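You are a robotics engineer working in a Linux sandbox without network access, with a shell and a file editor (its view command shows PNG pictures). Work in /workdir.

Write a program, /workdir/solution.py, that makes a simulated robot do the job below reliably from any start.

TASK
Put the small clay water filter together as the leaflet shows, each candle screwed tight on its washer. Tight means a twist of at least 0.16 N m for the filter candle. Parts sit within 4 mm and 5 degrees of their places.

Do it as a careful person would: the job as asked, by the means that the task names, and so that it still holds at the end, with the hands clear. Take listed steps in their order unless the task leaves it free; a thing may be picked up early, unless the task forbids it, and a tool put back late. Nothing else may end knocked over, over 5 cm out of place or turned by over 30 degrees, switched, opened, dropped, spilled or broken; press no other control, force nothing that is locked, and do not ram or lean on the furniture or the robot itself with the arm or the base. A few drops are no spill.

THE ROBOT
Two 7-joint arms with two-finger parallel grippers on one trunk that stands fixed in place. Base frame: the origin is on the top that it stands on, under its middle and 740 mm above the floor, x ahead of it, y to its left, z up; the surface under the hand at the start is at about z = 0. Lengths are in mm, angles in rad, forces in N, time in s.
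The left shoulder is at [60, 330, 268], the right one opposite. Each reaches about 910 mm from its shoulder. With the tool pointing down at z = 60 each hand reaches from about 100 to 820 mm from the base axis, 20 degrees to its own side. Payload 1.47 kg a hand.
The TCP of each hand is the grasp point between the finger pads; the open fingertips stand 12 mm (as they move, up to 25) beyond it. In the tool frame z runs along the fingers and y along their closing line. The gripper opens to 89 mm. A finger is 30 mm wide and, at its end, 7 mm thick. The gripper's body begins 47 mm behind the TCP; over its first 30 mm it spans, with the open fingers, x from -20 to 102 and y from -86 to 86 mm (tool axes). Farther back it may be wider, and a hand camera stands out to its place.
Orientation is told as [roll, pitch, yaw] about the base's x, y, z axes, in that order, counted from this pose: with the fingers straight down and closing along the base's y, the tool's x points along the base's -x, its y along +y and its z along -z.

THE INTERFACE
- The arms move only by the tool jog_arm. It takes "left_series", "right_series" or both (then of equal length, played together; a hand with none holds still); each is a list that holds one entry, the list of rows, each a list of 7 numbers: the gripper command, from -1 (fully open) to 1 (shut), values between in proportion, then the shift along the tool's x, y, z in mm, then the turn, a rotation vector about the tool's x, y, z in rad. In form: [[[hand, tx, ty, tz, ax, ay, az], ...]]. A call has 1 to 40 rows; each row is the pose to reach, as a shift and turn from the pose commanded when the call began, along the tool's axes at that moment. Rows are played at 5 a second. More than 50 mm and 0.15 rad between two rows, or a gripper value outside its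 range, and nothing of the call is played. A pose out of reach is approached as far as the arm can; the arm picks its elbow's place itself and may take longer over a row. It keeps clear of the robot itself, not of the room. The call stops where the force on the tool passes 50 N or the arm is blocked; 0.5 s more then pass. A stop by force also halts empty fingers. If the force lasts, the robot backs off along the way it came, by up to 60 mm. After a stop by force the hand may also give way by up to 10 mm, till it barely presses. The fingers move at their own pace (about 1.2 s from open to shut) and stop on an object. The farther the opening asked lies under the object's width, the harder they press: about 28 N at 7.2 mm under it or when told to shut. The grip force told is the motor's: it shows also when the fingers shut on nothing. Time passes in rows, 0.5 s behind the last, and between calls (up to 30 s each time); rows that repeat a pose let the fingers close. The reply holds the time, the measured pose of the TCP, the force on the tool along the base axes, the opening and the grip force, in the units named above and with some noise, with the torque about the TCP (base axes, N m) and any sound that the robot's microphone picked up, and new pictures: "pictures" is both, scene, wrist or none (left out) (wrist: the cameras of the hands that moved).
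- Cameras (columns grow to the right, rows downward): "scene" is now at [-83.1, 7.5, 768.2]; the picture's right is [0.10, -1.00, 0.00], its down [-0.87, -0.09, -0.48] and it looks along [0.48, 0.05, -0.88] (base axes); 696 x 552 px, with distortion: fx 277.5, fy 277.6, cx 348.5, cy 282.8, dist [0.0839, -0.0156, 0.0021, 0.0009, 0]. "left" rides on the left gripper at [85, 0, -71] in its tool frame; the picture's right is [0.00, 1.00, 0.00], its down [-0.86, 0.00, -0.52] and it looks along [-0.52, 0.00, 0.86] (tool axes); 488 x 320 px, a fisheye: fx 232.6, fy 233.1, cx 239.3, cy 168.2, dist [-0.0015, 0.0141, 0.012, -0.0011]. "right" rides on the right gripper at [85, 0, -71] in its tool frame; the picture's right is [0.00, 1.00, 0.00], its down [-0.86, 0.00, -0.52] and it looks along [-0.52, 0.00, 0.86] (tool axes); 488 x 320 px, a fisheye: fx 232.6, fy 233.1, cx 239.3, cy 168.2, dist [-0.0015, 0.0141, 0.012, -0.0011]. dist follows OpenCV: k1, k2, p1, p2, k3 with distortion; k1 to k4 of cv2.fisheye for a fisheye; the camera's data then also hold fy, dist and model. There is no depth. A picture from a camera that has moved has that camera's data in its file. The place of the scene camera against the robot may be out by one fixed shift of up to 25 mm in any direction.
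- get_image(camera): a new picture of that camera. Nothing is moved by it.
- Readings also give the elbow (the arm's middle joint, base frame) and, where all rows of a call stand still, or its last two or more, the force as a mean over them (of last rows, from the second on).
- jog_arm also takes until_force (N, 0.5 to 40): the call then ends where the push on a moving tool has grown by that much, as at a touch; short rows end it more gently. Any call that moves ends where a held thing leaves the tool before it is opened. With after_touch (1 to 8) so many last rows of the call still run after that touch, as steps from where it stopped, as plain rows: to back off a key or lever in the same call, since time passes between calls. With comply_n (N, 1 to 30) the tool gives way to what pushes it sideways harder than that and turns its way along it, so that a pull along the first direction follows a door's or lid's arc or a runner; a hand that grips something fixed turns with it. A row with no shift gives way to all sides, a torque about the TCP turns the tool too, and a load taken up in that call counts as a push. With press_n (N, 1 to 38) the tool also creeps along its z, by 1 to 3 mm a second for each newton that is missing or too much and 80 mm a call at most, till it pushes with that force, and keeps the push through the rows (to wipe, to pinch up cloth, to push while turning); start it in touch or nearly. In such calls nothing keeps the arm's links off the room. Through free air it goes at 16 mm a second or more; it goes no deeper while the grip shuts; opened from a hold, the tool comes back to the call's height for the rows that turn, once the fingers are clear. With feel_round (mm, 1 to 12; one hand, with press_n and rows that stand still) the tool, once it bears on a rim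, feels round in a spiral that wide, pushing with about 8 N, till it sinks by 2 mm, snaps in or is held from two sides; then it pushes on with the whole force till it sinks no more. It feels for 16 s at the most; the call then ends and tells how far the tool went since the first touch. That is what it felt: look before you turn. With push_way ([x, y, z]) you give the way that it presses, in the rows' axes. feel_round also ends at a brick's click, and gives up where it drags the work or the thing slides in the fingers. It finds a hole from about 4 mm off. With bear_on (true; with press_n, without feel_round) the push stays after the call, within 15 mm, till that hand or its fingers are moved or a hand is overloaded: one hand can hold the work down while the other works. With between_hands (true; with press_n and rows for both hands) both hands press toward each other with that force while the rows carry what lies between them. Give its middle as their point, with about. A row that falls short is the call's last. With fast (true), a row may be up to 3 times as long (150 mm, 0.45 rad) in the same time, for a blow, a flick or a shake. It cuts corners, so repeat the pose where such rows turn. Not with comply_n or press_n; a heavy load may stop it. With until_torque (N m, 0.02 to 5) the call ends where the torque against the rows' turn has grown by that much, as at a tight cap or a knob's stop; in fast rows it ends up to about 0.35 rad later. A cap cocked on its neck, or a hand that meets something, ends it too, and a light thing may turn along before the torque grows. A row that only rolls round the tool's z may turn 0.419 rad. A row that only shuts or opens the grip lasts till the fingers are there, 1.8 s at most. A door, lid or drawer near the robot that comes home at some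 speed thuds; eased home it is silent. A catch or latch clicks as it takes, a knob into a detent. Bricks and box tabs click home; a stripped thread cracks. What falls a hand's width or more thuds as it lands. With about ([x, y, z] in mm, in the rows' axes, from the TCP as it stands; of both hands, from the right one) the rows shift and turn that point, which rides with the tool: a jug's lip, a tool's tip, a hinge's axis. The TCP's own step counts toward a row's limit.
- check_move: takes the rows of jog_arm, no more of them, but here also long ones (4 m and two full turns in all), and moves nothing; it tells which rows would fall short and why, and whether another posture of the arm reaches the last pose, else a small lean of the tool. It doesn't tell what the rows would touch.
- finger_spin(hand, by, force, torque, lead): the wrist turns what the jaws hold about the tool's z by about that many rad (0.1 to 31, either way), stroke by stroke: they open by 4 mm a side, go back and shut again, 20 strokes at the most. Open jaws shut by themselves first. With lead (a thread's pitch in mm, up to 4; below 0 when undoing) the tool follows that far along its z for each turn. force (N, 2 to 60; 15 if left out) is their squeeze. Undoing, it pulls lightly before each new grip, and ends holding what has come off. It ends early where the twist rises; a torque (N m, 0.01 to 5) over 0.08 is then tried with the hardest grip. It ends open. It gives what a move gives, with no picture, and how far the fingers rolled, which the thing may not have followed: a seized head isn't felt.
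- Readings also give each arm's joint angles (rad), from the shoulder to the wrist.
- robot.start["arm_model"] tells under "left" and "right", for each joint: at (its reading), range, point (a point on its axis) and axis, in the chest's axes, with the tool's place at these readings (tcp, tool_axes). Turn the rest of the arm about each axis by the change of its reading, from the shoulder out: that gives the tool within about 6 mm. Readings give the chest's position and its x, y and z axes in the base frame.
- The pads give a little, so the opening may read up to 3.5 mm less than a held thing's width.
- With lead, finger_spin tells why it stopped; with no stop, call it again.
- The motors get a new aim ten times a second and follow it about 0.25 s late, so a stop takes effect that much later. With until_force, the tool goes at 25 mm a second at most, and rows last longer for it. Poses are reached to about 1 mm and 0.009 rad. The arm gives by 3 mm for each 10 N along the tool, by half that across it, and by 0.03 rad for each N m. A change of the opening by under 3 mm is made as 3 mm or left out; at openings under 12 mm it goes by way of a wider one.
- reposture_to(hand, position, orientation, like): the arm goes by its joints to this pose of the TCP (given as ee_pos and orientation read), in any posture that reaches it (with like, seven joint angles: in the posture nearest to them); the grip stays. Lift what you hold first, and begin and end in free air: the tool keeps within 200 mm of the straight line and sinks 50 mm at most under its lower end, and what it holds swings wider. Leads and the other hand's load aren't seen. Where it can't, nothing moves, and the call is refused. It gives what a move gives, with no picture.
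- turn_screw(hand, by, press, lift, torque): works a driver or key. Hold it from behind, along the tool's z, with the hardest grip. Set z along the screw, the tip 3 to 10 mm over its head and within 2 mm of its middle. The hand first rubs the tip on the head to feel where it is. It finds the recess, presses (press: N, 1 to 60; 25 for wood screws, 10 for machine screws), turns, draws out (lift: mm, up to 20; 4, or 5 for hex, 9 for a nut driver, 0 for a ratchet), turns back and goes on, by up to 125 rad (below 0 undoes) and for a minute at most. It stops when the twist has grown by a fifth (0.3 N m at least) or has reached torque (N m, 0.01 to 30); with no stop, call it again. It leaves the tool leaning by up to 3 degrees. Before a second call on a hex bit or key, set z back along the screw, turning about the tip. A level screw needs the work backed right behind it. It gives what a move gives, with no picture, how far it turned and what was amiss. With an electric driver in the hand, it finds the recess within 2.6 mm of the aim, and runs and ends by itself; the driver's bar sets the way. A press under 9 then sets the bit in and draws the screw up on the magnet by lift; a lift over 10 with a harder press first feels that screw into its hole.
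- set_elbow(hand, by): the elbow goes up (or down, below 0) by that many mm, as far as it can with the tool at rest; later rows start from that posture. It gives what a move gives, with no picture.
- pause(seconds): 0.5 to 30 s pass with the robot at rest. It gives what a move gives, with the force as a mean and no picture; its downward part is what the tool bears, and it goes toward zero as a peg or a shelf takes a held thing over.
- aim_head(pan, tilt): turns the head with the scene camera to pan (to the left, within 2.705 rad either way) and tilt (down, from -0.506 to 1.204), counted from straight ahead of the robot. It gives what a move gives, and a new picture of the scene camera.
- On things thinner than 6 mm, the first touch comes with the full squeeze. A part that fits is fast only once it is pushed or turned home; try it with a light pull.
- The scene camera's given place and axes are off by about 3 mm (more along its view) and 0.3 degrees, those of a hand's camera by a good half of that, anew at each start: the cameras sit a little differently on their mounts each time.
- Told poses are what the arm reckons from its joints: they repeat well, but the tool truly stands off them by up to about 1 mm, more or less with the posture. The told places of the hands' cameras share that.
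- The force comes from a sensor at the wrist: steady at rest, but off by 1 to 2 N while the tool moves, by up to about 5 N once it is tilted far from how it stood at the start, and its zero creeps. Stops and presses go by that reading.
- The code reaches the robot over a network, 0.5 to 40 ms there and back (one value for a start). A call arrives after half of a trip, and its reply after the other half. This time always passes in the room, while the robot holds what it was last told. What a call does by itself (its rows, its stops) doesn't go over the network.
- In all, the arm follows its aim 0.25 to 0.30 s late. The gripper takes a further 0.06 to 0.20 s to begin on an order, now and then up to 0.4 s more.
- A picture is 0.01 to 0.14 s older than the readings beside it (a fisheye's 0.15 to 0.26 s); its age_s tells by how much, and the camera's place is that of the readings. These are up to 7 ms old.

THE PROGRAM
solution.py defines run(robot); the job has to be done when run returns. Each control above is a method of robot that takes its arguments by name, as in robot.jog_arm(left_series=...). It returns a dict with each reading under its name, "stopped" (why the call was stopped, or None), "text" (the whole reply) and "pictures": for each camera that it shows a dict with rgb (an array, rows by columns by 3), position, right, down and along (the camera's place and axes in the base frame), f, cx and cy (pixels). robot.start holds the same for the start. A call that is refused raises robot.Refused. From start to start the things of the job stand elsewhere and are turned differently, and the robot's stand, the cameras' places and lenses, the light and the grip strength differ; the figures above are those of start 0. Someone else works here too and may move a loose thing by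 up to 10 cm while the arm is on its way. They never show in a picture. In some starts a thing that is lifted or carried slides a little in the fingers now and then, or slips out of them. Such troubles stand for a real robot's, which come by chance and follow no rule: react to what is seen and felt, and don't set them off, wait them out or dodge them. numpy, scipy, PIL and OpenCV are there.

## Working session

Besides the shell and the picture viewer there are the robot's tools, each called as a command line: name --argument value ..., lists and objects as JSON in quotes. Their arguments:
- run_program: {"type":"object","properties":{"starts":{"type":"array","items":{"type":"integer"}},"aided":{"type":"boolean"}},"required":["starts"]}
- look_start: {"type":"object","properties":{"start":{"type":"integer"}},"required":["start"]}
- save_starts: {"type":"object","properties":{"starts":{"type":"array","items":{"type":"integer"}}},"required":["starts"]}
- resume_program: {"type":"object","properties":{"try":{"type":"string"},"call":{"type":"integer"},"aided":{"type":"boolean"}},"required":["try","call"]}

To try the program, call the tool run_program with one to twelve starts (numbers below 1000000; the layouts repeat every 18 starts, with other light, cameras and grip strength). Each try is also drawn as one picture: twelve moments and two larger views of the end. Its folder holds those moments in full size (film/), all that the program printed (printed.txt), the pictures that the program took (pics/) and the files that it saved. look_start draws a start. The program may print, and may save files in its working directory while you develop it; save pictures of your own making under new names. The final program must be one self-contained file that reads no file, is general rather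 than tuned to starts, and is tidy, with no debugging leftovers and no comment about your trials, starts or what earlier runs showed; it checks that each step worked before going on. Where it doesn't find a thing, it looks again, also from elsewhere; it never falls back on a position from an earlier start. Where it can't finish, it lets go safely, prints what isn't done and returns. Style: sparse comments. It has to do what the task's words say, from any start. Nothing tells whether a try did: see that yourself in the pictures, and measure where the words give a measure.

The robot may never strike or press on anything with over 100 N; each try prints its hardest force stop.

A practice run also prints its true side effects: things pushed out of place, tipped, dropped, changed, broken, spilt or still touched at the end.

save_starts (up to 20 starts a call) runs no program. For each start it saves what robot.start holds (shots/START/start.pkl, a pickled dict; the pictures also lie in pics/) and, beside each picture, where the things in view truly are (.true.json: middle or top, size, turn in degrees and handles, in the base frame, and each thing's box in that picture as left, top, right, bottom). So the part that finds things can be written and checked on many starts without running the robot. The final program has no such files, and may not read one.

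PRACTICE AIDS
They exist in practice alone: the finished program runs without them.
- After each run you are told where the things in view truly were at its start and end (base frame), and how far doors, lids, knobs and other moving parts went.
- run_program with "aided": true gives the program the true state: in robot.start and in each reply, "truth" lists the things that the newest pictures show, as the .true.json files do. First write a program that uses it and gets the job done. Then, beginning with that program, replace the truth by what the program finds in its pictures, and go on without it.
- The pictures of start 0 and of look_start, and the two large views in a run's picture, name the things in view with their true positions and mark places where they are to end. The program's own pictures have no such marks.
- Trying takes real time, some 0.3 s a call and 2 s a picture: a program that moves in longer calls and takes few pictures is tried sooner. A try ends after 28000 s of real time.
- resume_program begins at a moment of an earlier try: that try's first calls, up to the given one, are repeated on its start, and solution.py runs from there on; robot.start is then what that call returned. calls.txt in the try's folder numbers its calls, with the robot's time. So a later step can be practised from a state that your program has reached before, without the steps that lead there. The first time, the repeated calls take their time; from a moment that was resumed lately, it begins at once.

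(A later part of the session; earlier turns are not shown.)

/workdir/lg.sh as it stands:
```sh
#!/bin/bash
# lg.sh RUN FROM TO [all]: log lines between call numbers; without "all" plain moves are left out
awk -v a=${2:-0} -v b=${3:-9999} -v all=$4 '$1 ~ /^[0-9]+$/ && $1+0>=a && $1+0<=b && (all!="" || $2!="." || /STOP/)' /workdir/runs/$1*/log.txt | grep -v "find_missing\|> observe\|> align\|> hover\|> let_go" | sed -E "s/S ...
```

```bash
cd /workdir && ./lg.sh 053_start341 425 475 all | cut -c1-220; echo; cat runs/053_start341/printed.txt | tail -30 | cut -c1-300; ls runs/053_start341 | head -30
```

```text
 425 . jog r t730 [413.9 156.4 250.1] w 43.5 g 23.1 F [1.3 2.4 -2.9] Mz 0.04 q7 2.49 torque': 0.08} 
 426 . jog r t731 [414.1 155.9 251.3] w 56.0 g 0.1 F [0. -0.1 0.1] Mz 0.0 q7 2.49 
 427 . jog r t732 [412.9 155.5 251.3] w 56.0 g 0.0 F [0.1 0.2 0.3] Mz 0.0 q7 2.49 
 428 . jog r t735 [413.2 155.5 250.7] w 56.0 g 0.1 F [-0.1 -0.1 0.3] Mz 0.0 q7 -2.48 
 429 . jog r t737 [414.3 156.1 250.7] w 56.0 g 0.1 F [0. -0.1 0.6] Mz 0.0 q7 -2.47 
 430 . jog r t738 [414.2 155.6 250.8] w 43.2 g 22.9 F [0.7 0.4 0.4] Mz 0.0 q7 -2.47 
 431 . jog r t749 [414.1 156.4 249.] w 43.2 g 22.5 F [0.3 0.2 0.2] Mz 0.0 q7 2.47 torque': 0.08} 
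 432 . jog r t751 [413.7 156.1 248.8] w 55.7 g 0.2 F [0.1 0. 0.2] Mz 0.0 q7 2.47 
 433 . jog r t751 [412.2 156.6 249.] w 55.7 g 0.1 F [0.1 0. 0.2] Mz 0.0 q7 2.47 
 434 . jog r t754 [412.2 156.7 249.5] w 55.7 g 0.1 F [0. -0.4 0.2] Mz 0.0 q7 -2.48 
 435 . jog r t756 [414.5 156.3 249.2] w 55.7 g 0.0 F [-0.1 0.1 0.2] Mz 0.0 q7 -2.48 
 436 . jog r t758 [414.5 156.2 249.2] w 43.2 g 23.0 F [-0.1 -0.1 0.5] Mz 0.01 q7 -2.48 
 437 . jog r t768 [414.7 156.6 247.6] w 43.2 g 22.6 F [0.7 0.1 0.2] Mz 0.0 q7 2.47 torque': 0.08} 
 438 . jog r t769 [414.7 156.6 247.5] w 55.7 g 0.1 F [-0.3 0.2 0.4] Mz 0.0 q7 2.47 
 439 . jog r t770 [413.7 156.2 247.7] w 55.7 g 0.1 F [0. 0.3 0.4] Mz 0.0 q7 2.47 
 440 . jog r t773 [414.2 156.2 247.8] w 55.7 g 0.1 F [0. -0.1 0.1] Mz 0.0 q7 -2.47 
 441 . jog r t775 [414. 156.4 248.1] w 43.5 g 23.0 F [-0.3 -0.1 0.5] Mz -0.02 q7 -2.47 
 442 . jog r t777 [413.7 156.4 247.9] w 43.5 g 22.7 F [0.3 0. 0.3] Mz 0.0 q7 -1.64 torque': 0.08} 
 443 . jog r t789 [414.2 156.5 247.] w 43.5 g 22.8 F [-0.2 -1. 0.4] Mz 0.02 q7 0.56 torque': 0.08} 
 444 . jog r t794 [414.3 156. 246.6] w 43.5 g 22.2 F [-0.4 0.6 0.1] Mz -0.11 q7 1.78 torque': 0.08} STOP 23
 446 = twisting -0.055 push 1.4
 447 . jog r t797 [414.3 156. 246.6] w 43.5 g 22.4 F [-0.6 -1. 3.2] Mz -0.05 q7 1.78 
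 448 . jog r t798 [414.3 156.1 246.6] w 43.5 g 22.4 F [-0.4 -1.1 3.4] Mz 0.16 q7 1.81 
 450 = twisting 0.100 push 4.4
 451 . jog r t800 [414.3 156.1 246.6] w 43.5 g 22.8 F [-0.9 -1.8 5.] Mz 0.09 q7 1.81 
 452 . jog r t801 [414.3 156.4 246.6] w 43.5 g 22.7 F [-0.4 -1.2 4.9] Mz 0.18 q7 1.84 
 454 = twisting 0.130 push 6.1
 455 . jog r t804 [414.3 156.4 246.6] w 43.5 g 22.1 F [-0.5 -1. 5.] Mz 0.09 q7 1.84 
 456 . jog r t805 [414.5 156.8 246.6] w 43.5 g 22.4 F [-0.3 -0.8 6.6] Mz 0.21 q7 1.88 
 458 = twisting 0.145 push 7.4
 459 . jog r t807 [414. 157.2 246.5] w 43.5 g 22.4 F [1.3 0.3 6.1] Mz 0.28 q7 1.92 
 461 = twisting 0.185 push 6.9
 462 . jog r t810 [414. 157.2 246.5] w 43.5 g 22.3 F [1.1 0.6 6.] Mz 0.15 q7 1.93 
 463 . jog r t811 [414. 157.4 246.5] w 43.5 g 22.6 F [1.1 2.2 5.2] Mz 0.3 q7 1.96 
 465 = twisting 0.170 push 6.8
 466 . jog r t814 [413.9 157.4 246.5] w 43.5 g 22.0 F [0.7 2.4 4.9] Mz 0.11 q7 1.96 
 467 . jog r t814 [413.6 158.1 246.3] w 43.5 g 22.5 F [3.1 3.2 4.8] Mz 0.34 q7 2.00 
 469 = twisting 0.175 push 7.2
 470 . jog r t817 [413.2 157.8 246.3] w 43.5 g 22.7 F [2.9 4.2 0.1] Mz 0.24 q7 2.00 
 471 . jog r t819 [413.2 157.8 246.2] w 56.0 g 0.0 F [0.2 0.2 0.] Mz 0.0 q7 2.00 
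 472 . jog r t820 [413.8 156. 296.8] w 56.0 g 0.2 F [0.3 0.2 0.] Mz 0.0 q7 2.02 
 472 #### step 9 call 472 cpu 58
 472 > centre_plate
 472 > check_tap R
 473 . rep r t822 [485.3 138.7 425.9] w 56.0 g 0.0 F [0.4 -0.1 0.6] Mz 0.02 q7 2.08 
 474 . rep r t823 [588.6 128.9 260.9] w 56.0 g 0.0 F [0.4 -0.3 -0.5] Mz 0.02 q7 2.15 

The filter is put together.
calls.txt
film
film.png
log.txt
pics
printed.txt
solution.py
start.pkl
state0.pkl
state1.pkl
state10.pkl
state11.pkl
state12.pkl
state2.pkl
state3.pkl
state4.pkl
state5.pkl
state6.pkl
state7.pkl
state8.pkl
state9.pkl
v000.pkl
v001.pkl
v002.pkl
v003.pkl
v004.pkl
v005.pkl
v006.pkl
v007.pkl
v008.pkl
```

```bash
cd /workdir && cat dev/harness.py
```

```text
# ======== DEV HARNESS (not in the final program)
import pickle, time, os, sys, traceback
np.set_printoptions(precision=1, suppress=True, linewidth=220)
_KIND={'candle plate':'plate','rubber washer':'washer','sealing ring':'ring','upper clay pot':'upper pot','clay lid':'lid','filter candle':'candle','lower clay pot':'lower pot'}
BUDGET=1300; FAILS=7
class _S: n=0; depth=0; f=None; truth=[]; npic=0; cell=None; cpu=0; fails=0
def _log(*a):
    _S.f.write(f'{_S.n:4d} '+' '*_S.depth+' '.join(str(x) for x in a)+'\n'); _S.f.flush()
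def _terr(t):
    best=None
    for x in _S.truth:
        if _KIND.get(x['name'])==t.kind and 'centre' in x:
            c=np.array(x['centre'],float)
            if t.kind=='lower pot': c=c-31*heading(np.radians(x['yaw']-90))
            if best is None or norm(t.middle-c)<norm(best[0]): best=(t.middle-c,x['tilt'],x['yaw'])
    return '' if best is None else f' err{best[0]} tt{best[1]} ty{best[2]}'
def _d(x):
    if isinstance(x,Thing): return f'<{x.kind} {x.middle} tilt {x.tilt:.1f}>'
    if isinstance(x,Arm): return x.hand[0].upper()
    if isinstance(x,View): return f'v{x.no}'
    if isinstance(x,(list,tuple)): return '['+','.join(_d(y) for y in x[:4 if x and isinstance(x[0],View) else 1])+']'
    if isinstance(x,np.ndarray): return str(x) if x.size<=7 else f'a{x.shape}'
    if isinstance(x,float): return f'{x:.3g}'
    return getattr(x,'__name__',None) or (str(x)[:40] if not isinstance(x,functools.partial) else x.func.__name__)
class _Robot:
    def __init__(s,r): s.r=r; s.start=r.start; s.Refused=r.Refused
    def __getattr__(s,name):
        def call(**k):
            _S.n+=1
            if _S.n>BUDGET or _S.fails>FAILS: raise RuntimeError('dev budget')
            try: rep=getattr(s.r,name)(**k)
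            except s.Refused as e:
                _log('  . REFUSED STOP',name,str(e)[:80],np.array(k.get('position',0)),np.array(k.get('like',0)),'from',[a.q for a in _S.cell.arms]); raise
            if rep.get('truth'): _S.truth=rep['truth']
            h=k.get('hand') or ('left' if 'left_series' in k else 'right' if 'right_series' in k else None)
            if h:
                opt={a:b for a,b in k.items() if a.startswith('until')}
                _log(f"  . {name[:3]} {h[0]} t{rep['time_s']:.0f}",np.array(rep[h+'_ee_pos']),'w',rep[h+'_gripper_width'],'g',rep[h+'_grasp_force'],'F',np.array(rep[h+'_contact_force']),'Mz',rep[h+'_moment'][2],f"q7 {rep[h+'_joint angles'][6]:.2f}",*([f"LEAF {g:.0f} q{np.array(rep[h+'_joint angles'])*10}"] if _S.cell.leaflet and (g:=clearance(_S.cell.arms[HANDS.index(h)].chain.link_spheres(np.array(rep[h+'_joint angles'])),[_S.cell.leaflet])[0])<20 else []),opt or '',('STOP '+rep['stopped'][:70]) if rep['stopped'] else '',rep.get('heard') or '')
            elif rep.get('heard'): _log('  . heard',rep['heard'])
            return rep
        return call
_vinit=View.__init__
def _view_init(s,picture,arm=None):
    _vinit(s,picture,arm); s.no=_S.npic; _S.npic+=1
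    c=_S.cell
    pickle.dump({'pic':picture,'hand':arm and arm.hand,'pose':s.pose,'eye':arm and (arm.eye,arm.eye_axes),'width':arm and arm.width,'mount':arm and arm.mount.copy(),'truth':_S.truth,
      'things':[(t.kind,t.p.copy(),t.R.copy()) for t in c.things if not(arm and t is arm.held)],'load':arm and arm.load and (arm.load.kind,arm.load.p,arm.load.R),'leaflet':c.leaflet and (c.leaflet.p,c.leaflet.yaw)},open(f'v{s.no:03d}.pkl','wb'))
View.__init__=_view_init
def _wrap(cls,name,after=None,enter=True):
    f=getattr(cls,name)
    @functools.wraps(f)
    def g(s,*a,**k):
        if name=='check_load': _S.qs=[]
        if name=='recover': _S.fails+=0.3 if 'slipped' in str(a[0]) else 1
        if enter: _log('>',name,*[_d(x) for x in a])
        _S.depth+=1
        try: r=f(s,*a,**k)
        except Failed as e:
            _S.depth-=1; _log('!',name,type(e).__name__,e); raise
        _S.depth-=1
        if after: _log('=',name,after(s,r,*a))
        return r
    setattr(cls,name,g)
_fit=fit
def fit(*a,**k):
    _S.q=q=_fit(*a,**k); _S.qs=getattr(_S,'qs',[])[-30:]+[q]; return q
_wrap(Cell,'measure',lambda s,r,t,v,*a:f"{r} q{_S.q:.2f} {_d(v)} {_d(t)}{_terr(t)}"+(f' yaw {np.degrees(bearing(t.R[:,0])):.1f} {s.studs_seen}' if t.kind=='plate' else ''),False)
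_wrap(Cell,'check_load',lambda s,r,a,*x:f"q{_S.qs[0]:.2f}/{max(_S.qs):.2f} {_d(r)} mid {a.load.middle} axis {a.load.axis*57.3}{_terr(a.carried)}",False)
_wrap(Cell,'calibrate',lambda s,r,a,*x:f"q{_S.q:.2f} {a.mount*[1,1,1,573,573,573]}")
_wrap(Cell,'lower',lambda s,r,a,seat,*x:f"{r} off {a.carried.p-seat.p}",False)
_wrap(Cell,'find_missing',lambda s,r,*a:' '.join(_d(t) for t in s.things),False)
_wrap(Arm,'approach',lambda s,r,p,R,c,*a:f"{p[r[0]]} z{R[r[0]][:,2]*10} x{R[r[0]][:,0]*10} cost {c[r[0]]:.1f} q{r[1]}",False)
_wrap(Arm,'ease_out')
_wrap(Arm,'weight',lambda s,r:f'{r:.2f}',False)
_wrap(Arm,'twisting',lambda s,r,*a:f'{r:.3f} push {s.burden+s.reading("contact_force")[2]:.1f}',False)
for _n in 'pick hover align let_go observe hunt set_aside hand_over'.split(): _wrap(Cell,_n)
for _n in 'search look_again make_room lay_ring set_down secure_candles place_plate place_washer tamp mount_candle take_hold screw centre_plate place_ring nudge_ring stack recover withdraw'.split(): _wrap(Job,_n)
_wrap(Job,'check_tap',lambda s,r,a:f'{np.degrees(bearing(s.tap)):.1f}')
_wrap(Job,'measure_turn',lambda s,r,a:f'{r} {np.degrees(bearing(s.the("plate").R[:,0]))+30:.1f}',False)
_wrap(Job,'find_ring',lambda s,r,a,t:f'q{_S.q:.2f} {_d(t)}{_terr(t)}',False)
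def _state(job):
    ix=lambda t:job.things.index(t)
    return dict(things=[(t.kind,t.p,t.R) for t in job.things],mounted=[ix(t) for t in job.mounted],board=job.board and (job.board.centre,bearing(job.board.axes[0])),
      leaflet=job.leaflet and (job.leaflet.p,job.leaflet.yaw),rest={k:v for k,v in job.__dict__.items() if isinstance(v,(np.ndarray,float,int))},
      screwer=job.screwer and job.arms.index(job.screwer),arms=[dict(mount=a.mount,aim=a.aim,opening=a.opening) for a in job.arms],reply={k:v for k,v in job.reply.items() if k not in('pictures','truth')},n=_S.n,npic=_S.npic)
_attempt=Job.attempt
def _att(s,step,*a,**k):
    if _S.depth or getattr(_S,'inside',0): return _attempt(s,step,*a,**k)
    _S.step+=1
    if _S.step<_S.first or _S.step>LAST: return
    pickle.dump(_state(s),open(f'state{_S.step}.pkl','wb')); _log('#### step',_S.step,'call',_S.n,f'cpu {time.process_time():.0f}')
    _S.inside=1
    try: return _attempt(s,step,*a,**k)
    finally: _S.inside=0
Job.attempt=_att
_jinit=Job.__init__
def _ji(s,robot):
    if RESUME:
        robot.start=pickle.load(open(f'/workdir/runs/{RESUME[0]}/start.pkl','rb'))
    pickle.dump(robot.start,open('start.pkl','wb'))
    _jinit(s,robot); _S.cell=s; _S.step=-1; _S.first=0
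    if RESUME:
        d=pickle.load(open(f'/workdir/runs/{RESUME[0]}/state{RESUME[1]}.pkl','rb')); _S.first=RESUME[1]; _S.n=d['n']; _S.npic=d['npic']
        s.things=[Thing(*t) for t in d['things']]; s.mounted=[s.things[i] for i in d['mounted']]; s.board=Board(*d['board']); s.leaflet=d['leaflet'] and Leaflet(*d['leaflet'])
        s.__dict__.update(d['rest']); s.reply=d['reply']; s.screwer=None if d.get('screwer') is None else s.arms[d['screwer']]
        for a,x in zip(s.arms,d['arms']): a.__dict__.update(x)
Job.__init__=_ji
_run=run
def run(robot):
    _S.f=open('log.txt','w')
    try: _run(_Robot(robot))
    except Exception: _log(traceback.format_exc()); print(traceback.format_exc()[-(30 if "dev budget" in traceback.format_exc() else 600):])
    _log('#### end',f'cpu {time.process_time():.0f}')
```

```bash
cd /workdir && grep -n '####\| ! ' runs/053_start338/log.txt; grep -n '####\| ! ' runs/053_start333/log.txt;  grep -n '####\| ! ' runs/053_start313/log.txt; cat lg.sh
```

```text
1:   0 #### step 0 call 0 cpu 1
39:  53 #### step 1 call 53 cpu 16
69:  73 #### step 2 call 73 cpu 21
106: 104 #### step 3 call 104 cpu 24
142: 133 #### step 4 call 133 cpu 27
175: 160 #### step 5 call 160 cpu 30
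208: 187 #### step 6 call 187 cpu 33
288: 266 #### step 7 call 266 cpu 39
305: 278  ! pick Failed the candle slipped out of the hand
306: 278 ! mount_candle Failed the candle slipped out of the hand
328: 296  ! pick Failed the candle slipped out of the hand
329: 296 ! mount_candle Failed the candle slipped out of the hand
487: 441 #### step 8 call 441 cpu 59
574: 528 #### step 9 call 528 cpu 79
601: 552 #### step 10 call 552 cpu 90
634: 576   ! align Failed the ring met something on its way down
635: 576  ! lay_ring Failed the ring met something on its way down
636: 576 ! place_ring Failed the ring met something on its way down
707: 634 #### step 11 call 634 cpu 105
739: 657   ! align Failed the upper pot met something on its way down
740: 657  ! set_down Failed the upper pot met something on its way down
741: 657 ! stack Failed the upper pot met something on its way down
767: 676 #### step 12 call 676 cpu 111
807: 707 #### end cpu 116
1:   0 #### step 0 call 0 cpu 1
45:  61 #### step 1 call 61 cpu 17
47:  61 #### step 2 call 61 cpu 17
81:  87 ! place_plate Failed the plate doesn't go into the pot's mouth
103: 105 #### step 3 call 105 cpu 23
137: 133 #### step 4 call 133 cpu 25
173: 163 #### step 5 call 163 cpu 29
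176: 163   ! approach Blocked the right hand has no free way in
177: 163   ! approach Blocked the right hand has no free way in
178: 163  ! pick Blocked the right hand can't get at the washer
222: 199 #### step 6 call 199 cpu 32
313: 289 #### step 7 call 289 cpu 38
401: 377 #### step 8 call 377 cpu 44
488: 464 #### step 9 call 464 cpu 49
513: 486 #### step 10 call 486 cpu 59
558: 524 #### step 11 call 524 cpu 64
596: 553 #### step 12 call 553 cpu 69
636: 584 #### end cpu 75
1:   0 #### step 0 call 0 cpu 1
45:  61 #### step 1 call 61 cpu 17
47:  61 #### step 2 call 61 cpu 17
83:  91 #### step 3 call 91 cpu 22
100: 104  ! pick Failed the grasp missed the washer
101: 104 ! place_washer Failed the grasp missed the washer
138: 136 #### step 4 call 136 cpu 26
172: 164 #### step 5 call 164 cpu 30
175: 164   ! approach Blocked the right hand has no free way in
176: 164   ! approach Blocked the right hand has no free way in
177: 164  ! pick Blocked the right hand can't get at the washer
212: 194 #### step 6 call 194 cpu 33
292: 271 #### step 7 call 271 cpu 37
384: 360 #### step 8 call 360 cpu 44
469: 444 #### step 9 call 444 cpu 49
495: 467 #### step 10 call 467 cpu 63
536: 501 #### step 11 call 501 cpu 67
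575: 531 #### step 12 call 531 cpu 72
616: 563 #### end cpu 77
#!/bin/bash
# lg.sh RUN FROM TO [all]: log lines between call numbers; without "all" plain moves are left out
awk -v a=${2:-0} -v b=${3:-9999} -v all=$4 '$1 ~ /^[0-9]+$/ && $1+0>=a && $1+0<=b && (all!="" || $2!="." || /STOP/)' /workdir/runs/$1*/log.txt | grep -v "find_missing\|> observe\|> align\|> hover\|> let_go" | sed -E "s/STOP stopped in row ([0-9]+).*(force on the tool changed|torque).*/STOP \1/; s/\{'until_//; s/ +/ /g; s/\[ /[/g; s/ \]/]/g" | cut -c1-${W:-150}
```

```bash
cd /workdir && W=200 ./lg.sh 053_start338 552 676 all
```

```text
 552 = measure True q0.97 [v74,v75] <plate [455.4 168.9 164.] tilt 0.0> err[0.4 -0.1 0.] tt0 ty91.0 yaw -59.1 []
 552 = measure_turn True -28.8
 552 = measure True q0.76 [v74,v75] <lower pot [455. 169.3 84.1] tilt 0.1> err[0. -1.3 -0.9] tt0 ty89.0
 552 #### step 10 call 552 cpu 90
 552 > place_ring
 552 > lay_ring
 552 > pick R <ring [574.5 -14.8 21.2] tilt 0.0>
 552 = approach [648.3 -14.8 39.5] z[0. 0. -10.] x[-0. -10. 0.] cost 0.0 q[0.5 0.8 0. 1.2 0. 1.1 2.1]
 553 . jog r t958 [473.9 135. 333.6] w 32.1 g 0.0 F [-0.2 0.1 0.1] Mz -0.02 q7 1.76 
 554 . rep r t960 [515.4 83.4 409.] w 32.1 g 0.1 F [-0.5 0.4 0.1] Mz -0.03 q7 2.03 
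 555 . rep r t961 [573.6 44.4 182.7] w 32.1 g 0.0 F [-0.5 -0.9 0.8] Mz 0.01 q7 2.30 
 557 = measure True q0.85 [v76] <ring [575.2 -15.3 21.9] tilt 0.0> err[0.2 -0.3 -1.1] tt0 ty90.0
 557 = approach [649. -15.3 40.2] z[0. 0. -10.] x[-0. -10. 0.] cost 0.0 q[0.5 0.8 0. 1.2 0. 1.1 2.1]
 558 . rep r t963 [648.7 -15.3 116.4] w 32.1 g 0.1 F [-0.8 0.1 0.5] Mz -0.01 q7 2.06 
 560 = measure True q0.86 [v76,v77] <ring [575. -15.3 22.8] tilt 0.1> err[-0. -0.3 -0.2] tt0 ty90.0
 561 . jog r t966 [648.7 -15.5 84.5] w 32.1 g 0.0 F [-0.6 0.1 0.4] Mz -0.01 q7 2.06 
 562 . jog r t968 [648.5 -15.4 39.5] w 32.1 g 0.0 F [-0.1 0.4 0.4] Mz -0.01 q7 2.06 force': 4} 
 563 . jog r t970 [648.6 -15.4 39.5] w 11.7 g 19.1 F [0. 0.6 0.4] Mz -0.02 q7 2.06 
 563 > ease_out
 564 . jog r t971 [648.6 -15.5 69.1] w 11.7 g 19.2 F [-0.1 0.1 0.2] Mz -0.01 q7 2.06 
 565 . rep r t974 [570.6 93.9 273.9] w 11.7 g 19.3 F [-0.4 0.3 -0.2] Mz -0.02 q7 0.95 
 566 . rep r t976 [449.5 156.4 337.3] w 11.7 g 19.1 F [-0.3 0.7 -0.6] Mz -0.02 q7 -0.14 
 568 = measure True q0.89 [v78] <plate [456. 169. 164.] tilt 0.0> err[1. 0. 0.] tt0 ty91.0 yaw -58.8 []
 568 = approach [419.1 105.3 210.8] z[-0. -0. -10.] x[-8.7 5. 0.] cost 0.0 q[0.9 0.3 0. 1.5 0. 1.4 -1.7]
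 569 . rep r t980 [419.1 105.4 297.] w 11.7 g 19.0 F [-0.4 0. 0.2] Mz -0.02 q7 -1.73 
 571 = check_load q0.93/0.93 v79 mid [-0.2 74. 16.4] axis [0.2 -0.3 -57.3] err[0.4 0.4 0.2] tt0 ty-30.0
 572 . jog r t985 [418.8 105.3 209.6] w 11.7 g 19.2 F [-0.2 0.5 0.1] Mz -0.01 q7 -1.72 force': 5} 
 574 = check_load q0.87/0.87 v80 mid [-0.1 73.8 16.2] axis [0.3 -0.3 -57.3] err[0.8 0.2 0.4] tt0 ty-30.0
 574 = measure True q0.85 [v78,v80] <plate [456. 169.2 164.] tilt 0.0> err[1. 0.2 0.] tt0 ty91.0 yaw -58.8 []
 575 . jog r t988 [418.6 105.2 206.8] w 11.7 g 19.1 F [-0.6 -1. 0.8] Mz 0.0 q7 -1.72 force': 5} STOP 2
 576 . jog r t989 [418.3 105.1 216.9] w 11.7 g 19.5 F [-0.3 0.4 -0.2] Mz -0.02 q7 -1.72 
 576 ! align Failed the ring met something on its way down
 576 ! lay_ring Failed the ring met something on its way down
 576 ! place_ring Failed the ring met something on its way down
 576 > recover the ring met something on its way down 1
 577 . jog r t990 [418.5 105.4 276.6] w 11.7 g 19.1 F [-0.1 0.2 -0.1] Mz -0.02 q7 -1.72 
 577 > place_ring
 577 > centre_plate
 577 > set_aside R
 577 = approach [364.9 -126.2 39.9] z[-0.1 0. -10.] x[-7.1 7.1 0.1] cost 0.0 q[0.6 -0.1 0. 2.6 0. 0.7 -1.8]
 578 . rep r t992 [418.8 105.2 346.7] w 11.7 g 19.1 F [-0.3 0.3 -0.2] Mz -0.02 q7 -1.72 
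 579 . rep r t994 [364.7 -126.7 240.9] w 11.7 g 18.6 F [-0.4 0.6 0.] Mz -0.01 q7 -1.76 
 580 . rep r t996 [364.6 -126.3 91.1] w 11.7 g 19.1 F [-0.3 0.3 0.2] Mz -0.01 q7 -1.77 
 582 = check_load q0.94/0.94 v81 mid [-1.1 74. 15.9] axis [0.2 0.9 -57.3] err[0.5 -0.5 1.1] tt1 ty-43.0
 583 . jog r t998 [363.6 -126.2 84.2] w 11.7 g 18.6 F [-0.1 0.3 -0.2] Mz -0.01 q7 -1.77 force': 5} 
 584 . jog r t1004 [364.5 -125.8 37.3] w 11.7 g 19.4 F [-0.5 0.4 0.8] Mz -0.01 q7 -1.78 force': 3} STOP 26
 584 = lower True off [0.6 0.1 8.3]
 585 . jog r t1005 [364.6 -125.7 37.5] w 21.3 g 0.1 F [0.1 0.5 0.7] Mz 0.0 q7 -1.78 
 586 . jog r t1006 [363.1 -127. 97.2] w 21.6 g 0.1 F [-0.1 0.4 0.5] Mz -0.02 q7 -1.77 
 586 > check_tap R
 587 . rep r t1008 [514.4 35.7 202.4] w 21.6 g 0.1 F [-0.2 -0.1 0.1] Mz -0.02 q7 -2.33 
 588 . rep r t1010 [583.2 170.8 281.2] w 21.6 g 0.1 F [-0.1 0.7 0.4] Mz -0.04 q7 -2.85 
 590 = measure False q0.00 [v82] <lower pot [455. 169.3 84.1] tilt 0.1> err[0. -1.3 -0.9] tt0 ty89.0
 590 = measure False q0.00 [v82] <lower pot [455. 169.3 84.1] tilt 0.1> err[0. -1.3 -0.9] tt0 ty89.0
 590 = check_tap 0.9
 591 . rep r t1013 [426. 170.2 320.9] w 21.6 g 0.0 F [-0.3 0.2 0.3] Mz -0.02 q7 -2.20 
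 594 . rep r t1020 [475.1 134.3 333.4] w 21.6 g 0.1 F [-0.3 0.1 -0.1] Mz -0.03 q7 1.75 
 596 = measure True q0.97 [v83,v84] <plate [455.7 169. 164.] tilt 0.0> err[0.7 0. 0.] tt0 ty91.0 yaw -58.8 []
 596 = measure_turn True -28.9
 596 = measure True q0.75 [v83,v84] <lower pot [455.5 169.2 84.] tilt 0.1> err[0.5 -1.3 -1.] tt0 ty89.0
 596 > lay_ring
 596 > pick R <ring [417. -74. 14.2] tilt 0.0>
 596 = approach [490.8 -74. 34.5] z[0. 0. -10.] x[-0. -10. 0.] cost 0.0 q[0.5 0.3 0. 2.1 0. 0.8 2.1]
 597 . jog r t1026 [475. 134.3 333.4] w 32.4 g 0.2 F [-0.2 0. 0.] Mz -0.03 q7 1.75 
 598 . rep r t1028 [408.4 -62.6 185.9] w 32.4 g 0.0 F [-0.2 0.1 0.1] Mz -0.02 q7 1.70 
 601 . rep r t1034 [418.7 -12.3 237.5] w 32.4 g 0.1 F [-0.1 0.4 0.1] Mz -0.02 q7 -0.84 
 603 = measure True q0.98 [v85,v86] <ring [416.9 -74.3 14.8] tilt 0.4> err[-0.1 -0.3 -0.2] tt0 ty-43.0
 603 = approach [490.7 -74.3 34.5] z[0. 0. -10.] x[0. 10. 0.] cost 0.0 q[0.5 0.3 0. 2.1 0. 0.8 -1.]
 604 . rep r t1036 [490.4 -74.6 109.7] w 32.4 g 0.2 F [-0.4 -0.2 -0.2] Mz -0.04 q7 -1.04 
 606 = measure True q0.99 [v85,v86,v87] <ring [416.9 -74.3 14.8] tilt 0.3> err[-0.1 -0.3 -0.2] tt0 ty-43.0
 607 . jog r t1038 [491.4 -74.5 79.6] w 32.4 g 0.1 F [-0.3 0.2 0.4] Mz -0.03 q7 -1.04 
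 608 . jog r t1041 [490.8 -74.6 36.7] w 32.4 g 0.1 F [-0.3 -0.1 1.] Mz -0.03 q7 -1.04 force': 4} STOP 10
 609 . jog r t1043 [490.6 -74.6 37.1] w 11.7 g 18.8 F [-0.6 -0.3 0.8] Mz 0.01 q7 -1.04 
 609 > ease_out
 610 . jog r t1044 [491.1 -74.4 66.6] w 11.7 g 19.1 F [-0.3 0.5 -0.2] Mz -0.03 q7 -1.03 
 611 . rep r t1046 [491.1 -74.4 307.] w 11.7 g 19.5 F [-0.3 0. -0.4] Mz -0.03 q7 -1.03 
 612 . rep r t1048 [450.6 156.9 337.] w 11.7 g 19.0 F [0.1 0.2 -0.3] Mz -0.02 q7 -0.15 
 614 = measure True q0.93 [v88] <plate [456.1 169.1 164.] tilt 0.0> err[1.1 0.1 0.] tt0 ty91.0 yaw -58.9 []
 614 = approach [419.1 105.4 211.1] z[-0. 0. -10.] x[8.6 -5. -0.] cost 0.0 q[0.9 0.3 0. 1.4 0. 1.4 1.4]
 615 . rep r t1052 [418.6 105.2 300.9] w 11.7 g 18.7 F [-0.2 0.2 0.] Mz -0.02 q7 1.41 
 617 = check_load q0.97/0.97 v89 mid [0.9 -73.3 22.4] axis [0.2 0.2 -57.3] err[0.6 -0.2 -0.] tt0 ty-164.0
 618 . jog r t1058 [417.8 106.3 216.4] w 11.7 g 19.3 F [0. 0.2 0.] Mz -0.02 q7 1.41 force': 5} 
 620 = check_load q0.86/0.86 v90 mid [1.1 -73.1 22.2] axis [0.3 0.3 -57.3] err[-0.2 -0.3 -0.] tt0 ty-164.0
 620 = measure True q0.83 [v88,v90] <plate [455.7 169. 164.] tilt 0.0> err[0.7 -0. 0.] tt0 ty91.0 yaw -58.9 []
 621 . jog r t1061 [418.2 106.4 206.4] w 11.7 g 19.1 F [-0.4 0.3 0.1] Mz -0.02 q7 1.41 force': 5} 
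 622 . jog r t1062 [417.8 107.1 206.3] w 11.7 g 19.0 F [0. 0.1 -0.2] Mz -0.02 q7 1.41 
 623 . jog r t1064 [417.5 105.9 206.4] w 11.7 g 19.0 F [-0.2 0.3 0.1] Mz -0.02 q7 1.41 
 624 . jog r t1065 [417.3 106.9 205.8] w 11.7 g 19.2 F [0. 0.1 -0.1] Mz -0.02 q7 1.41 
 625 . jog r t1066 [417.6 106.6 205.8] w 21.6 g 0.1 F [-0.2 0.1 0.1] Mz -0.02 q7 1.41 
 626 . jog r t1067 [417.6 107.7 251.5] w 21.6 g 0.1 F [-0.6 0.3 0.3] Mz -0.03 q7 1.42 
 627 . rep r t1069 [463.6 -231.4 385.8] w 21.6 g 0.1 F [-0.1 0.3 0.] Mz -0.02 q7 0.71 
 628 . rep r t1071 [280.8 -424.1 440.1] w 21.6 g 0.1 F [-0.1 0. 0.3] Mz -0.02 q7 0.01 
 629 . rep l t1075 [454.8 269.3 303.] w 65.7 g 0.1 F [-0.6 -0.5 0.9] Mz 0.05 q7 -1.87 
 632 . rep l t1078 [454.5 139.8 307.8] w 65.7 g 0.2 F [-0.5 -0.4 0.] Mz 0.02 q7 -1.34 
 634 = find_ring q0.91 <ring [453. 168.6 164.1] tilt 1.8> err[-1. -0.4 0.1] tt0 ty-164.0
 634 #### step 11 call 634 cpu 105
 634 > stack upper pot <plate [455.7 169. 164.] tilt 0.0> 17 112 13
 634 > pick L <upper pot [473.6 561.7 70.5] tilt 0.0>
 634 = approach [473.6 483.1 122.] z[-0. -1.6 -9.9] x[10. 0. -0.] cost 0.0 q[-0.4 0. 0. 2.1 0.2 1.1 -0.5]
 635 . jog l t1081 [454.2 141. 307.5] w 39.6 g 0.0 F [-0.4 -0.5 0.2] Mz 0.01 q7 -1.34 
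 636 . rep l t1084 [476.5 335.3 371.9] w 39.6 g 0.1 F [-0.5 -0.8 -1.1] Mz 0.04 q7 -0.27 
 637 . rep l t1086 [445.2 509.3 234.] w 39.6 g 0.0 F [-0.4 -0.6 -1.5] Mz -0.01 q7 0.81 
 639 = measure True q0.98 [v93] <upper pot [473.8 561.4 70.8] tilt 0.1> err[-0.2 -0.6 -0.2] tt0 ty159.0
 639 = approach [529.4 505.9 122.3] z[1.1 -1.1 -9.9] x[7.1 7.1 -0.] cost 0.0 q[-0.4 0.1 0. 2.1 0.2 1. 0.2]
 640 . rep l t1088 [521.2 513.9 196.4] w 39.6 g 0.0 F [-0.6 -0.6 -0.6] Mz 0.02 q7 0.24 
 642 = measure True q0.97 [v93,v94] <upper pot [474.1 561.5 70.8] tilt 0.4> err[0.1 -0.5 -0.2] tt0 ty159.0
 643 . jog l t1091 [524.6 510.8 166.2] w 39.6 g 0.0 F [-0.5 -0.7 -0.5] Mz 0.02 q7 0.23 
 644 . jog l t1094 [529.9 505.5 122.2] w 39.6 g 0.0 F [-0.4 -0.6 -0.5] Mz 0.01 q7 0.23 force': 4} 
 645 . jog l t1095 [529.6 506. 122.] w 8.1 g 27.8 F [-1.4 0.8 -0.5] Mz -0.1 q7 0.23 
 645 > ease_out
 646 . jog l t1096 [529.9 505.5 151.7] w 8.4 g 28.0 F [-0.9 -0.7 -6.7] Mz 0.02 q7 0.23 
 647 . rep l t1099 [432.7 206. 421.9] w 8.1 g 27.6 F [-0.2 -0.5 -7.] Mz 0.01 q7 -0.73 
 649 = measure True q0.89 [v95] <plate [455.4 170.1 164.] tilt 0.0> err[-0.6 0.1 0.] tt0 ty92.0 yaw -58.9 []
 649 = approach [387.6 130.2 279.] z[-1.4 -0.8 -9.9] x[5. -8.7 0.] cost 0.6 q[0.5 -0.2 0. 1.8 0.1 1.6 -0.6]
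 650 . rep l t1102 [388.1 130.5 388.1] w 8.1 g 28.1 F [-0.4 -0.5 -6.8] Mz -0.01 q7 -0.59 
 652 = check_load q0.82/0.82 v96 mid [-0.7 -84.6 39.2] axis [1.1 8.7 -56.6] err[-0. -0.6 -0.1] tt1 ty55.0
 653 . jog l t1105 [387.8 130.6 383.] w 8.1 g 27.8 F [-0.3 -0.5 -6.7] Mz -0.01 q7 -0.60 force': 5} 
 654 . jog l t1106 [387.9 131.6 383.2] w 8.1 g 28.5 F [-0.3 -0.5 -6.7] Mz 0.0 q7 -0.60 
 655 . jog l t1108 [387.5 131.3 383.2] w 8.1 g 28.0 F [-0.4 -0.6 -7.] Mz 0.0 q7 -0.60 
 655 > set_down L <upper pot [455.6 169.4 224.5] tilt 0.0> 17
 656 . jog l t1112 [387.7 131. 294.6] w 7.5 g 28.0 F [-0.3 -0.6 -6.7] Mz 0.0 q7 -0.63 force': 5} STOP 20
 657 . jog l t1113 [387.6 130.8 304.5] w 7.5 g 28.0 F [-0.5 -0.6 -6.8] Mz 0.0 q7 -0.62 
 657 ! align Failed the upper pot met something on its way down
 657 ! set_down Failed the upper pot met something on its way down
 657 ! stack Failed the upper pot met something on its way down
 657 > recover the upper pot met something on its way d 1
 658 . jog l t1114 [387.5 131.5 364.7] w 7.5 g 28.4 F [-0.4 -0.5 -6.8] Mz -0.02 q7 -0.61 
 658 > stack upper pot <plate [455.4 170.1 164.] tilt 0.0> 17 112 13
 659 . rep l t1116 [387.2 130.4 435.1] w 7.5 g 28.3 F [-0.2 -0.3 -6.7] Mz 0.0 q7 -0.58 
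 660 . rep l t1120 [499.4 171.3 422.3] w 7.5 g 27.8 F [-1.1 -0.6 -7.7] Mz -0.04 q7 -2.79 
 662 = measure True q0.88 [v97] <plate [455.5 169.1 164.] tilt 0.0> err[-0.5 -0.9 0.] tt0 ty92.0 yaw -58.9 []
 662 = approach [456. 247.2 279.] z[-0.2 1.5 -9.9] x[-10. 0. 0.2] cost 0.6 q[0.3 -0.2 0. 1.8 -0.1 1.6 -2.9]
 663 . rep l t1122 [456.4 247.8 387.8] w 7.5 g 27.7 F [0.1 -0.3 -7.2] Mz 0.0 q7 -2.86 
 665 = check_load q0.87/0.87 v98 mid [-0.7 -85.5 41.3] axis [1. 9.7 -56.5] err[-0.6 0.3 0.1] tt1 ty-64.0
 666 . jog l t1124 [456.3 246.7 387.1] w 7.5 g 28.3 F [-0.4 -0.8 -7.5] Mz -0.01 q7 -2.84 force': 5} 
 666 > set_down L <upper pot [455.5 169.5 224.5] tilt 0.0> 17
 667 . jog l t1129 [455.8 247.4 296.6] w 7.5 g 27.9 F [-0.5 -0.7 -7.4] Mz -0.02 q7 -2.81 force': 5} 
 668 . jog l t1131 [456.4 247.6 280.4] w 7.5 g 28.4 F [-0.7 -0.7 -6.6] Mz -0.05 q7 -2.81 force': 4} STOP 11
 668 = lower True off [0.6 0.3 1.1]
 669 . jog l t1133 [456.1 246.7 280.4] w 26.1 g 0.1 F [-0.5 -0.7 -1.] Mz -0.01 q7 -2.81 
 670 . jog l t1134 [456.5 239. 324.8] w 26.1 g 0.1 F [-0.4 -0.5 -1.1] Mz -0.02 q7 -2.81 
 671 . rep l t1136 [387.8 131.8 364.2] w 26.1 g 0.1 F [-0.7 -0.5 -1.5] Mz 0.0 q7 -1.86 
 674 . rep l t1141 [487.6 168.5 380.9] w 26.1 g 0.0 F [-0.4 -0.6 -0.7] Mz -0.01 q7 0.36 
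 676 = measure True q0.81 [v99,v100] <upper pot [456. 170.1 224.3] tilt 0.2> err[-1. 0.1 -0.7] tt0 ty-65.0
 676 = measure True q0.88 [v99,v100] <lower pot [455. 170.2 84.2] tilt 0.1> err[-0. -0.3 -0.8] tt0 ty89.0
 676 #### step 12 call 676 cpu 111
 676 > stack lid <upper pot [456. 170.1 224.5] tilt 0.0> 109 45 8
 676 > pick L <lid [574. 355.2 35.] tilt 0.0>
 676 = approach [574. 355.2 64.] z[0. 0. -10.] x[8.7 5. 0.] cost 0.0 q[-0. 0.2 0. 2. -0. 0.9 0.5]
```

```bash
cd /workdir && W=200 ./lg.sh 053_start333 70 105 all; W=200 ./lg.sh 053_start313 91 115 all
```

```text
 70 . jog r t103 [174.7 -87. 96.5] w 27.6 g 0.1 F [-0.1 0.2 0.2] Mz -0.01 q7 -1.24 
 71 . jog r t106 [174.5 -87. 51.3] w 27.6 g 0.1 F [-0.2 0.4 0.1] Mz 0.0 q7 -1.24 force': 4} 
 72 . jog r t108 [174.5 -87.1 51.2] w 4.7 g 24.9 F [-0.3 0. 0.1] Mz 0.02 q7 -1.23 
 72 > ease_out
 73 . jog r t109 [174.7 -87.2 81.6] w 4.7 g 24.4 F [-0.3 0.3 -1.4] Mz 0.0 q7 -1.23 
 74 . rep r t111 [223.3 16.5 256.7] w 4.7 g 24.3 F [0. 0.3 -1.2] Mz -0.01 q7 -1.05 
 75 . rep r t112 [234.9 34.5 447.5] w 4.7 g 24.3 F [-0.1 0.3 -1.2] Mz -0.01 q7 -0.85 
 76 . rep r t114 [249.4 71.6 233.2] w 4.7 g 24.9 F [-0.2 0.2 -1.2] Mz 0.01 q7 -0.45 
 78 = measure True q0.94 [v19] <lower pot [370.4 81.8 84.2] tilt 0.1> err[-0.7 0.9 -0.8] tt0 ty45.0
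 78 = approach [432.4 28.3 191.2] z[-0. 0. -10.] x[6.6 7.5 0.] cost 0.0 q[0.8 0.2 0. 1.8 0. 1.1 -0.1]
 79 . rep r t117 [430.7 29.7 233.5] w 4.7 g 24.4 F [-0.4 0.3 -1.3] Mz 0.0 q7 -0.08 
 81 = check_load q0.92/0.92 v20 mid [-0.1 -81.4 24.8] axis [0.2 -0.7 -57.3] err[-0.2 0.2 0.6] tt1 ty-41.0
 82 . jog r t121 [431.6 28.5 201.8] w 4.7 g 24.5 F [-0.2 0.4 -1.2] Mz 0.0 q7 -0.09 force': 5} 
 83 . jog r t123 [431.8 26.9 202.1] w 4.7 g 24.8 F [-0.2 0.5 -1.3] Mz 0.0 q7 -0.09 
 84 . jog r t124 [431.6 28. 201.5] w 4.7 g 24.5 F [-0.1 0.2 -1.6] Mz 0.01 q7 -0.09 
 85 . jog r t126 [432.2 28.4 191.2] w 4.7 g 24.6 F [-0.2 0.4 0.6] Mz 0.0 q7 -0.09 force': 3} STOP 8
 86 . jog r t128 [432.2 28.2 191.2] w 4.7 g 24.6 F [-0.3 0.3 0.9] Mz 0.0 q7 -0.09 force': 3} STOP 3
 86 = lower False off [0.5 0.5 3.6]
 87 . jog r t128 [431.5 27.9 211.] w 4.7 g 24.6 F [-0.1 0.4 -1.2] Mz -0.01 q7 -0.09 
 87 ! place_plate Failed the plate doesn't go into the pot's mouth
 87 > recover the plate doesn't go into the pot's mout 1
 87 > place_plate
 88 . rep r t131 [335.2 69.7 272.8] w 4.7 g 24.3 F [-0.1 0.5 -1.2] Mz 0.01 q7 -0.51 
 89 . rep r t132 [237.5 87.6 194.] w 4.7 g 24.9 F [-0.3 0.4 -1.2] Mz 0.01 q7 -0.93 
 91 = measure True q0.93 [v21] <lower pot [370.9 81.5 84.9] tilt 0.2> err[-0.1 0.6 -0.1] tt0 ty45.0
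 91 = approach [386.7 161.7 190.7] z[-0.1 -0.1 -10.] x[-9.8 1.9 0.] cost 0.1 q[1. 0.4 0. 1.5 -0. 1.3 -2.]
 92 . rep r t134 [238.2 88. 263.9] w 4.7 g 24.7 F [0. 0.2 -1.5] Mz 0.0 q7 -0.94 
 93 . rep r t136 [387.1 161.8 232.8] w 4.7 g 23.9 F [-0.3 0.4 -1.1] Mz 0.01 q7 -1.95 
 95 = check_load q0.91/0.91 v22 mid [0.2 -81.3 28.6] axis [0.7 -1.2 -57.3] err[0.4 0.8 0.9] tt1 ty79.0
 96 . jog r t139 [388. 161.6 205.1] w 4.7 g 24.6 F [-0.3 0.2 -1.2] Mz 0.0 q7 -1.95 force': 5} 
 97 . jog r t142 [387.9 162.3 191.] w 4.7 g 24.9 F [-0.1 0.5 0.5] Mz 0.0 q7 -1.95 force': 3} STOP 10
 97 = lower True off [0.4 0.7 -0.1]
 98 . jog r t143 [388. 162.3 190.9] w 23.9 g 0.1 F [-0.1 0.5 0.4] Mz 0.01 q7 -1.95 
 99 . jog r t144 [388.2 162.4 236.1] w 23.9 g 0.1 F [-0.1 0.3 0.5] Mz 0.0 q7 -1.94 
 100 . rep r t146 [306.1 121.3 305.2] w 23.9 g 0.1 F [-0.4 0.6 0.6] Mz -0.01 q7 -1.34 
 103 . rep r t151 [437.5 42.8 304.9] w 23.9 g 0.0 F [-0.5 0. -0.4] Mz -0.01 q7 1.14 
 105 = measure True q0.97 [v23,v24] <plate [371.1 81.7 163.5] tilt 0.2> err[0.1 -0.3 -0.5] tt0 ty79.0 yaw 49.1 [0, 1, 2]
 105 #### step 3 call 105 cpu 23
 105 > place_washer 0
 105 > pick R <washer [276.6 -247.8 21.] tilt 0.0>
 105 = approach [276.7 -247.8 41.3] z[-1.3 -1.3 -9.8] x[7. 7. -1.8] cost 0.5 q[0.4 -0.5 0. 2.8 -0.1 1. -0.3]
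 91 = measure True q0.97 [v21,v22] <plate [371.2 81.6 163.7] tilt 0.1> err[0.2 0.6 -0.3] tt0 ty-41.0 yaw -70.7 [0, 1, 2]
 91 #### step 3 call 91 cpu 22
 91 > place_washer 0
 91 > pick R <washer [275.8 -247. 21.] tilt 0.0>
 91 = approach [275.8 -247. 41.3] z[-1.3 -1.3 -9.8] x[7. 7. -1.8] cost 0.5 q[0.4 -0.5 0. 2.8 -0.1 1. -0.3]
 92 . jog r t134 [446.9 81.2 305.] w 48.0 g 0.0 F [0.1 0. -0.3] Mz -0.01 q7 0.74 
 93 . rep r t136 [346. -80.5 332.7] w 48.0 g 0.0 F [-0.3 -0.2 -0.5] Mz -0.02 q7 0.92 
 94 . rep r t137 [228. -220.5 188.7] w 48.0 g 0.1 F [0.1 0.2 -0.2] Mz -0.01 q7 1.08 
 96 = measure True q0.93 [v23] <washer [275.9 -247.5 21.1] tilt 0.0> err[-0.1 -0.5 0.1] tt0 ty45.0
 96 = approach [275.9 -247.4 41.5] z[-1.3 -1.3 -9.8] x[7. 7. -1.8] cost 0.5 q[0.4 -0.5 0. 2.8 -0.1 1. -0.3]
 97 . rep r t141 [285.4 -238.1 115.4] w 48.0 g 0.1 F [-0.2 -0.2 -0.3] Mz 0.0 q7 -0.30 
 99 = measure True q0.97 [v23,v24] <washer [275.9 -247.8 22.] tilt 0.0> err[-0.1 -0.8 1.] tt0 ty45.0
 100 . jog r t143 [281.5 -241.8 85.] w 48.0 g 0.2 F [-0.1 0.2 -0.1] Mz 0.0 q7 -0.30 
 101 . jog r t146 [275.9 -248. 41.3] w 48.0 g 0.2 F [0.1 0.7 0.] Mz 0.0 q7 -0.29 force': 4} 
 102 . jog r t147 [275.9 -248. 41.4] w 30.0 g 17.8 F [0.2 0.4 0.1] Mz 0.0 q7 -0.29 
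 103 . jog r t148 [275.9 -248. 41.3] w 47.6 g 0.1 F [0.2 0.4 0.1] Mz 0.0 q7 -0.29 
 104 . jog r t149 [282.1 -241. 90.6] w 47.6 g 0.1 F [-0.3 0.5 -0.1] Mz 0.02 q7 -0.30 
 104 ! pick Failed the grasp missed the washer
 104 ! place_washer Failed the grasp missed the washer
 104 > recover the grasp missed the washer 1
 105 . rep r t151 [260.7 -257.2 180.3] w 47.6 g 0.1 F [-0.5 0.3 -0.2] Mz -0.01 q7 -0.17 
 108 . rep r t156 [247.7 -295.8 231.7] w 47.6 g 0.0 F [-0.7 -0.3 -0.2] Mz -0.01 q7 2.25 
 110 = measure True q0.97 [v25,v26] <washer [276.5 -247.7 22.1] tilt 1.0> err[0.5 0.3 1.1] tt0 ty45.0
 110 > place_washer 0
 110 > pick R <washer [276.5 -247.7 21.] tilt 0.0>
 110 = approach [276.5 -247.6 41.3] z[-1.3 -1.3 -9.8] x[-7. -7. 1.8] cost 0.5 q[0.4 -0.5 0. 2.8 -0.1 1. 2.8]
 111 . rep r t158 [275.2 -192.5 188.1] w 47.6 g 0.1 F [-0.2 0.4 0.6] Mz 0.0 q7 2.11 
 113 = measure True q0.93 [v27] <washer [275.5 -247.3 21.2] tilt 0.0> err[-0.5 0.7 0.2] tt0 ty45.0
 113 = approach [275.5 -247.3 41.5] z[-1.3 -1.3 -9.8] x[-7. -7. 1.8] cost 0.5 q[0.4 -0.5 0. 2.8 -0.1 1. 2.8]
 114 . rep r t161 [284.5 -238.2 115.] w 47.6 g 0.1 F [-0.3 0.5 -0.4] Mz 0.0 q7 2.83 
```

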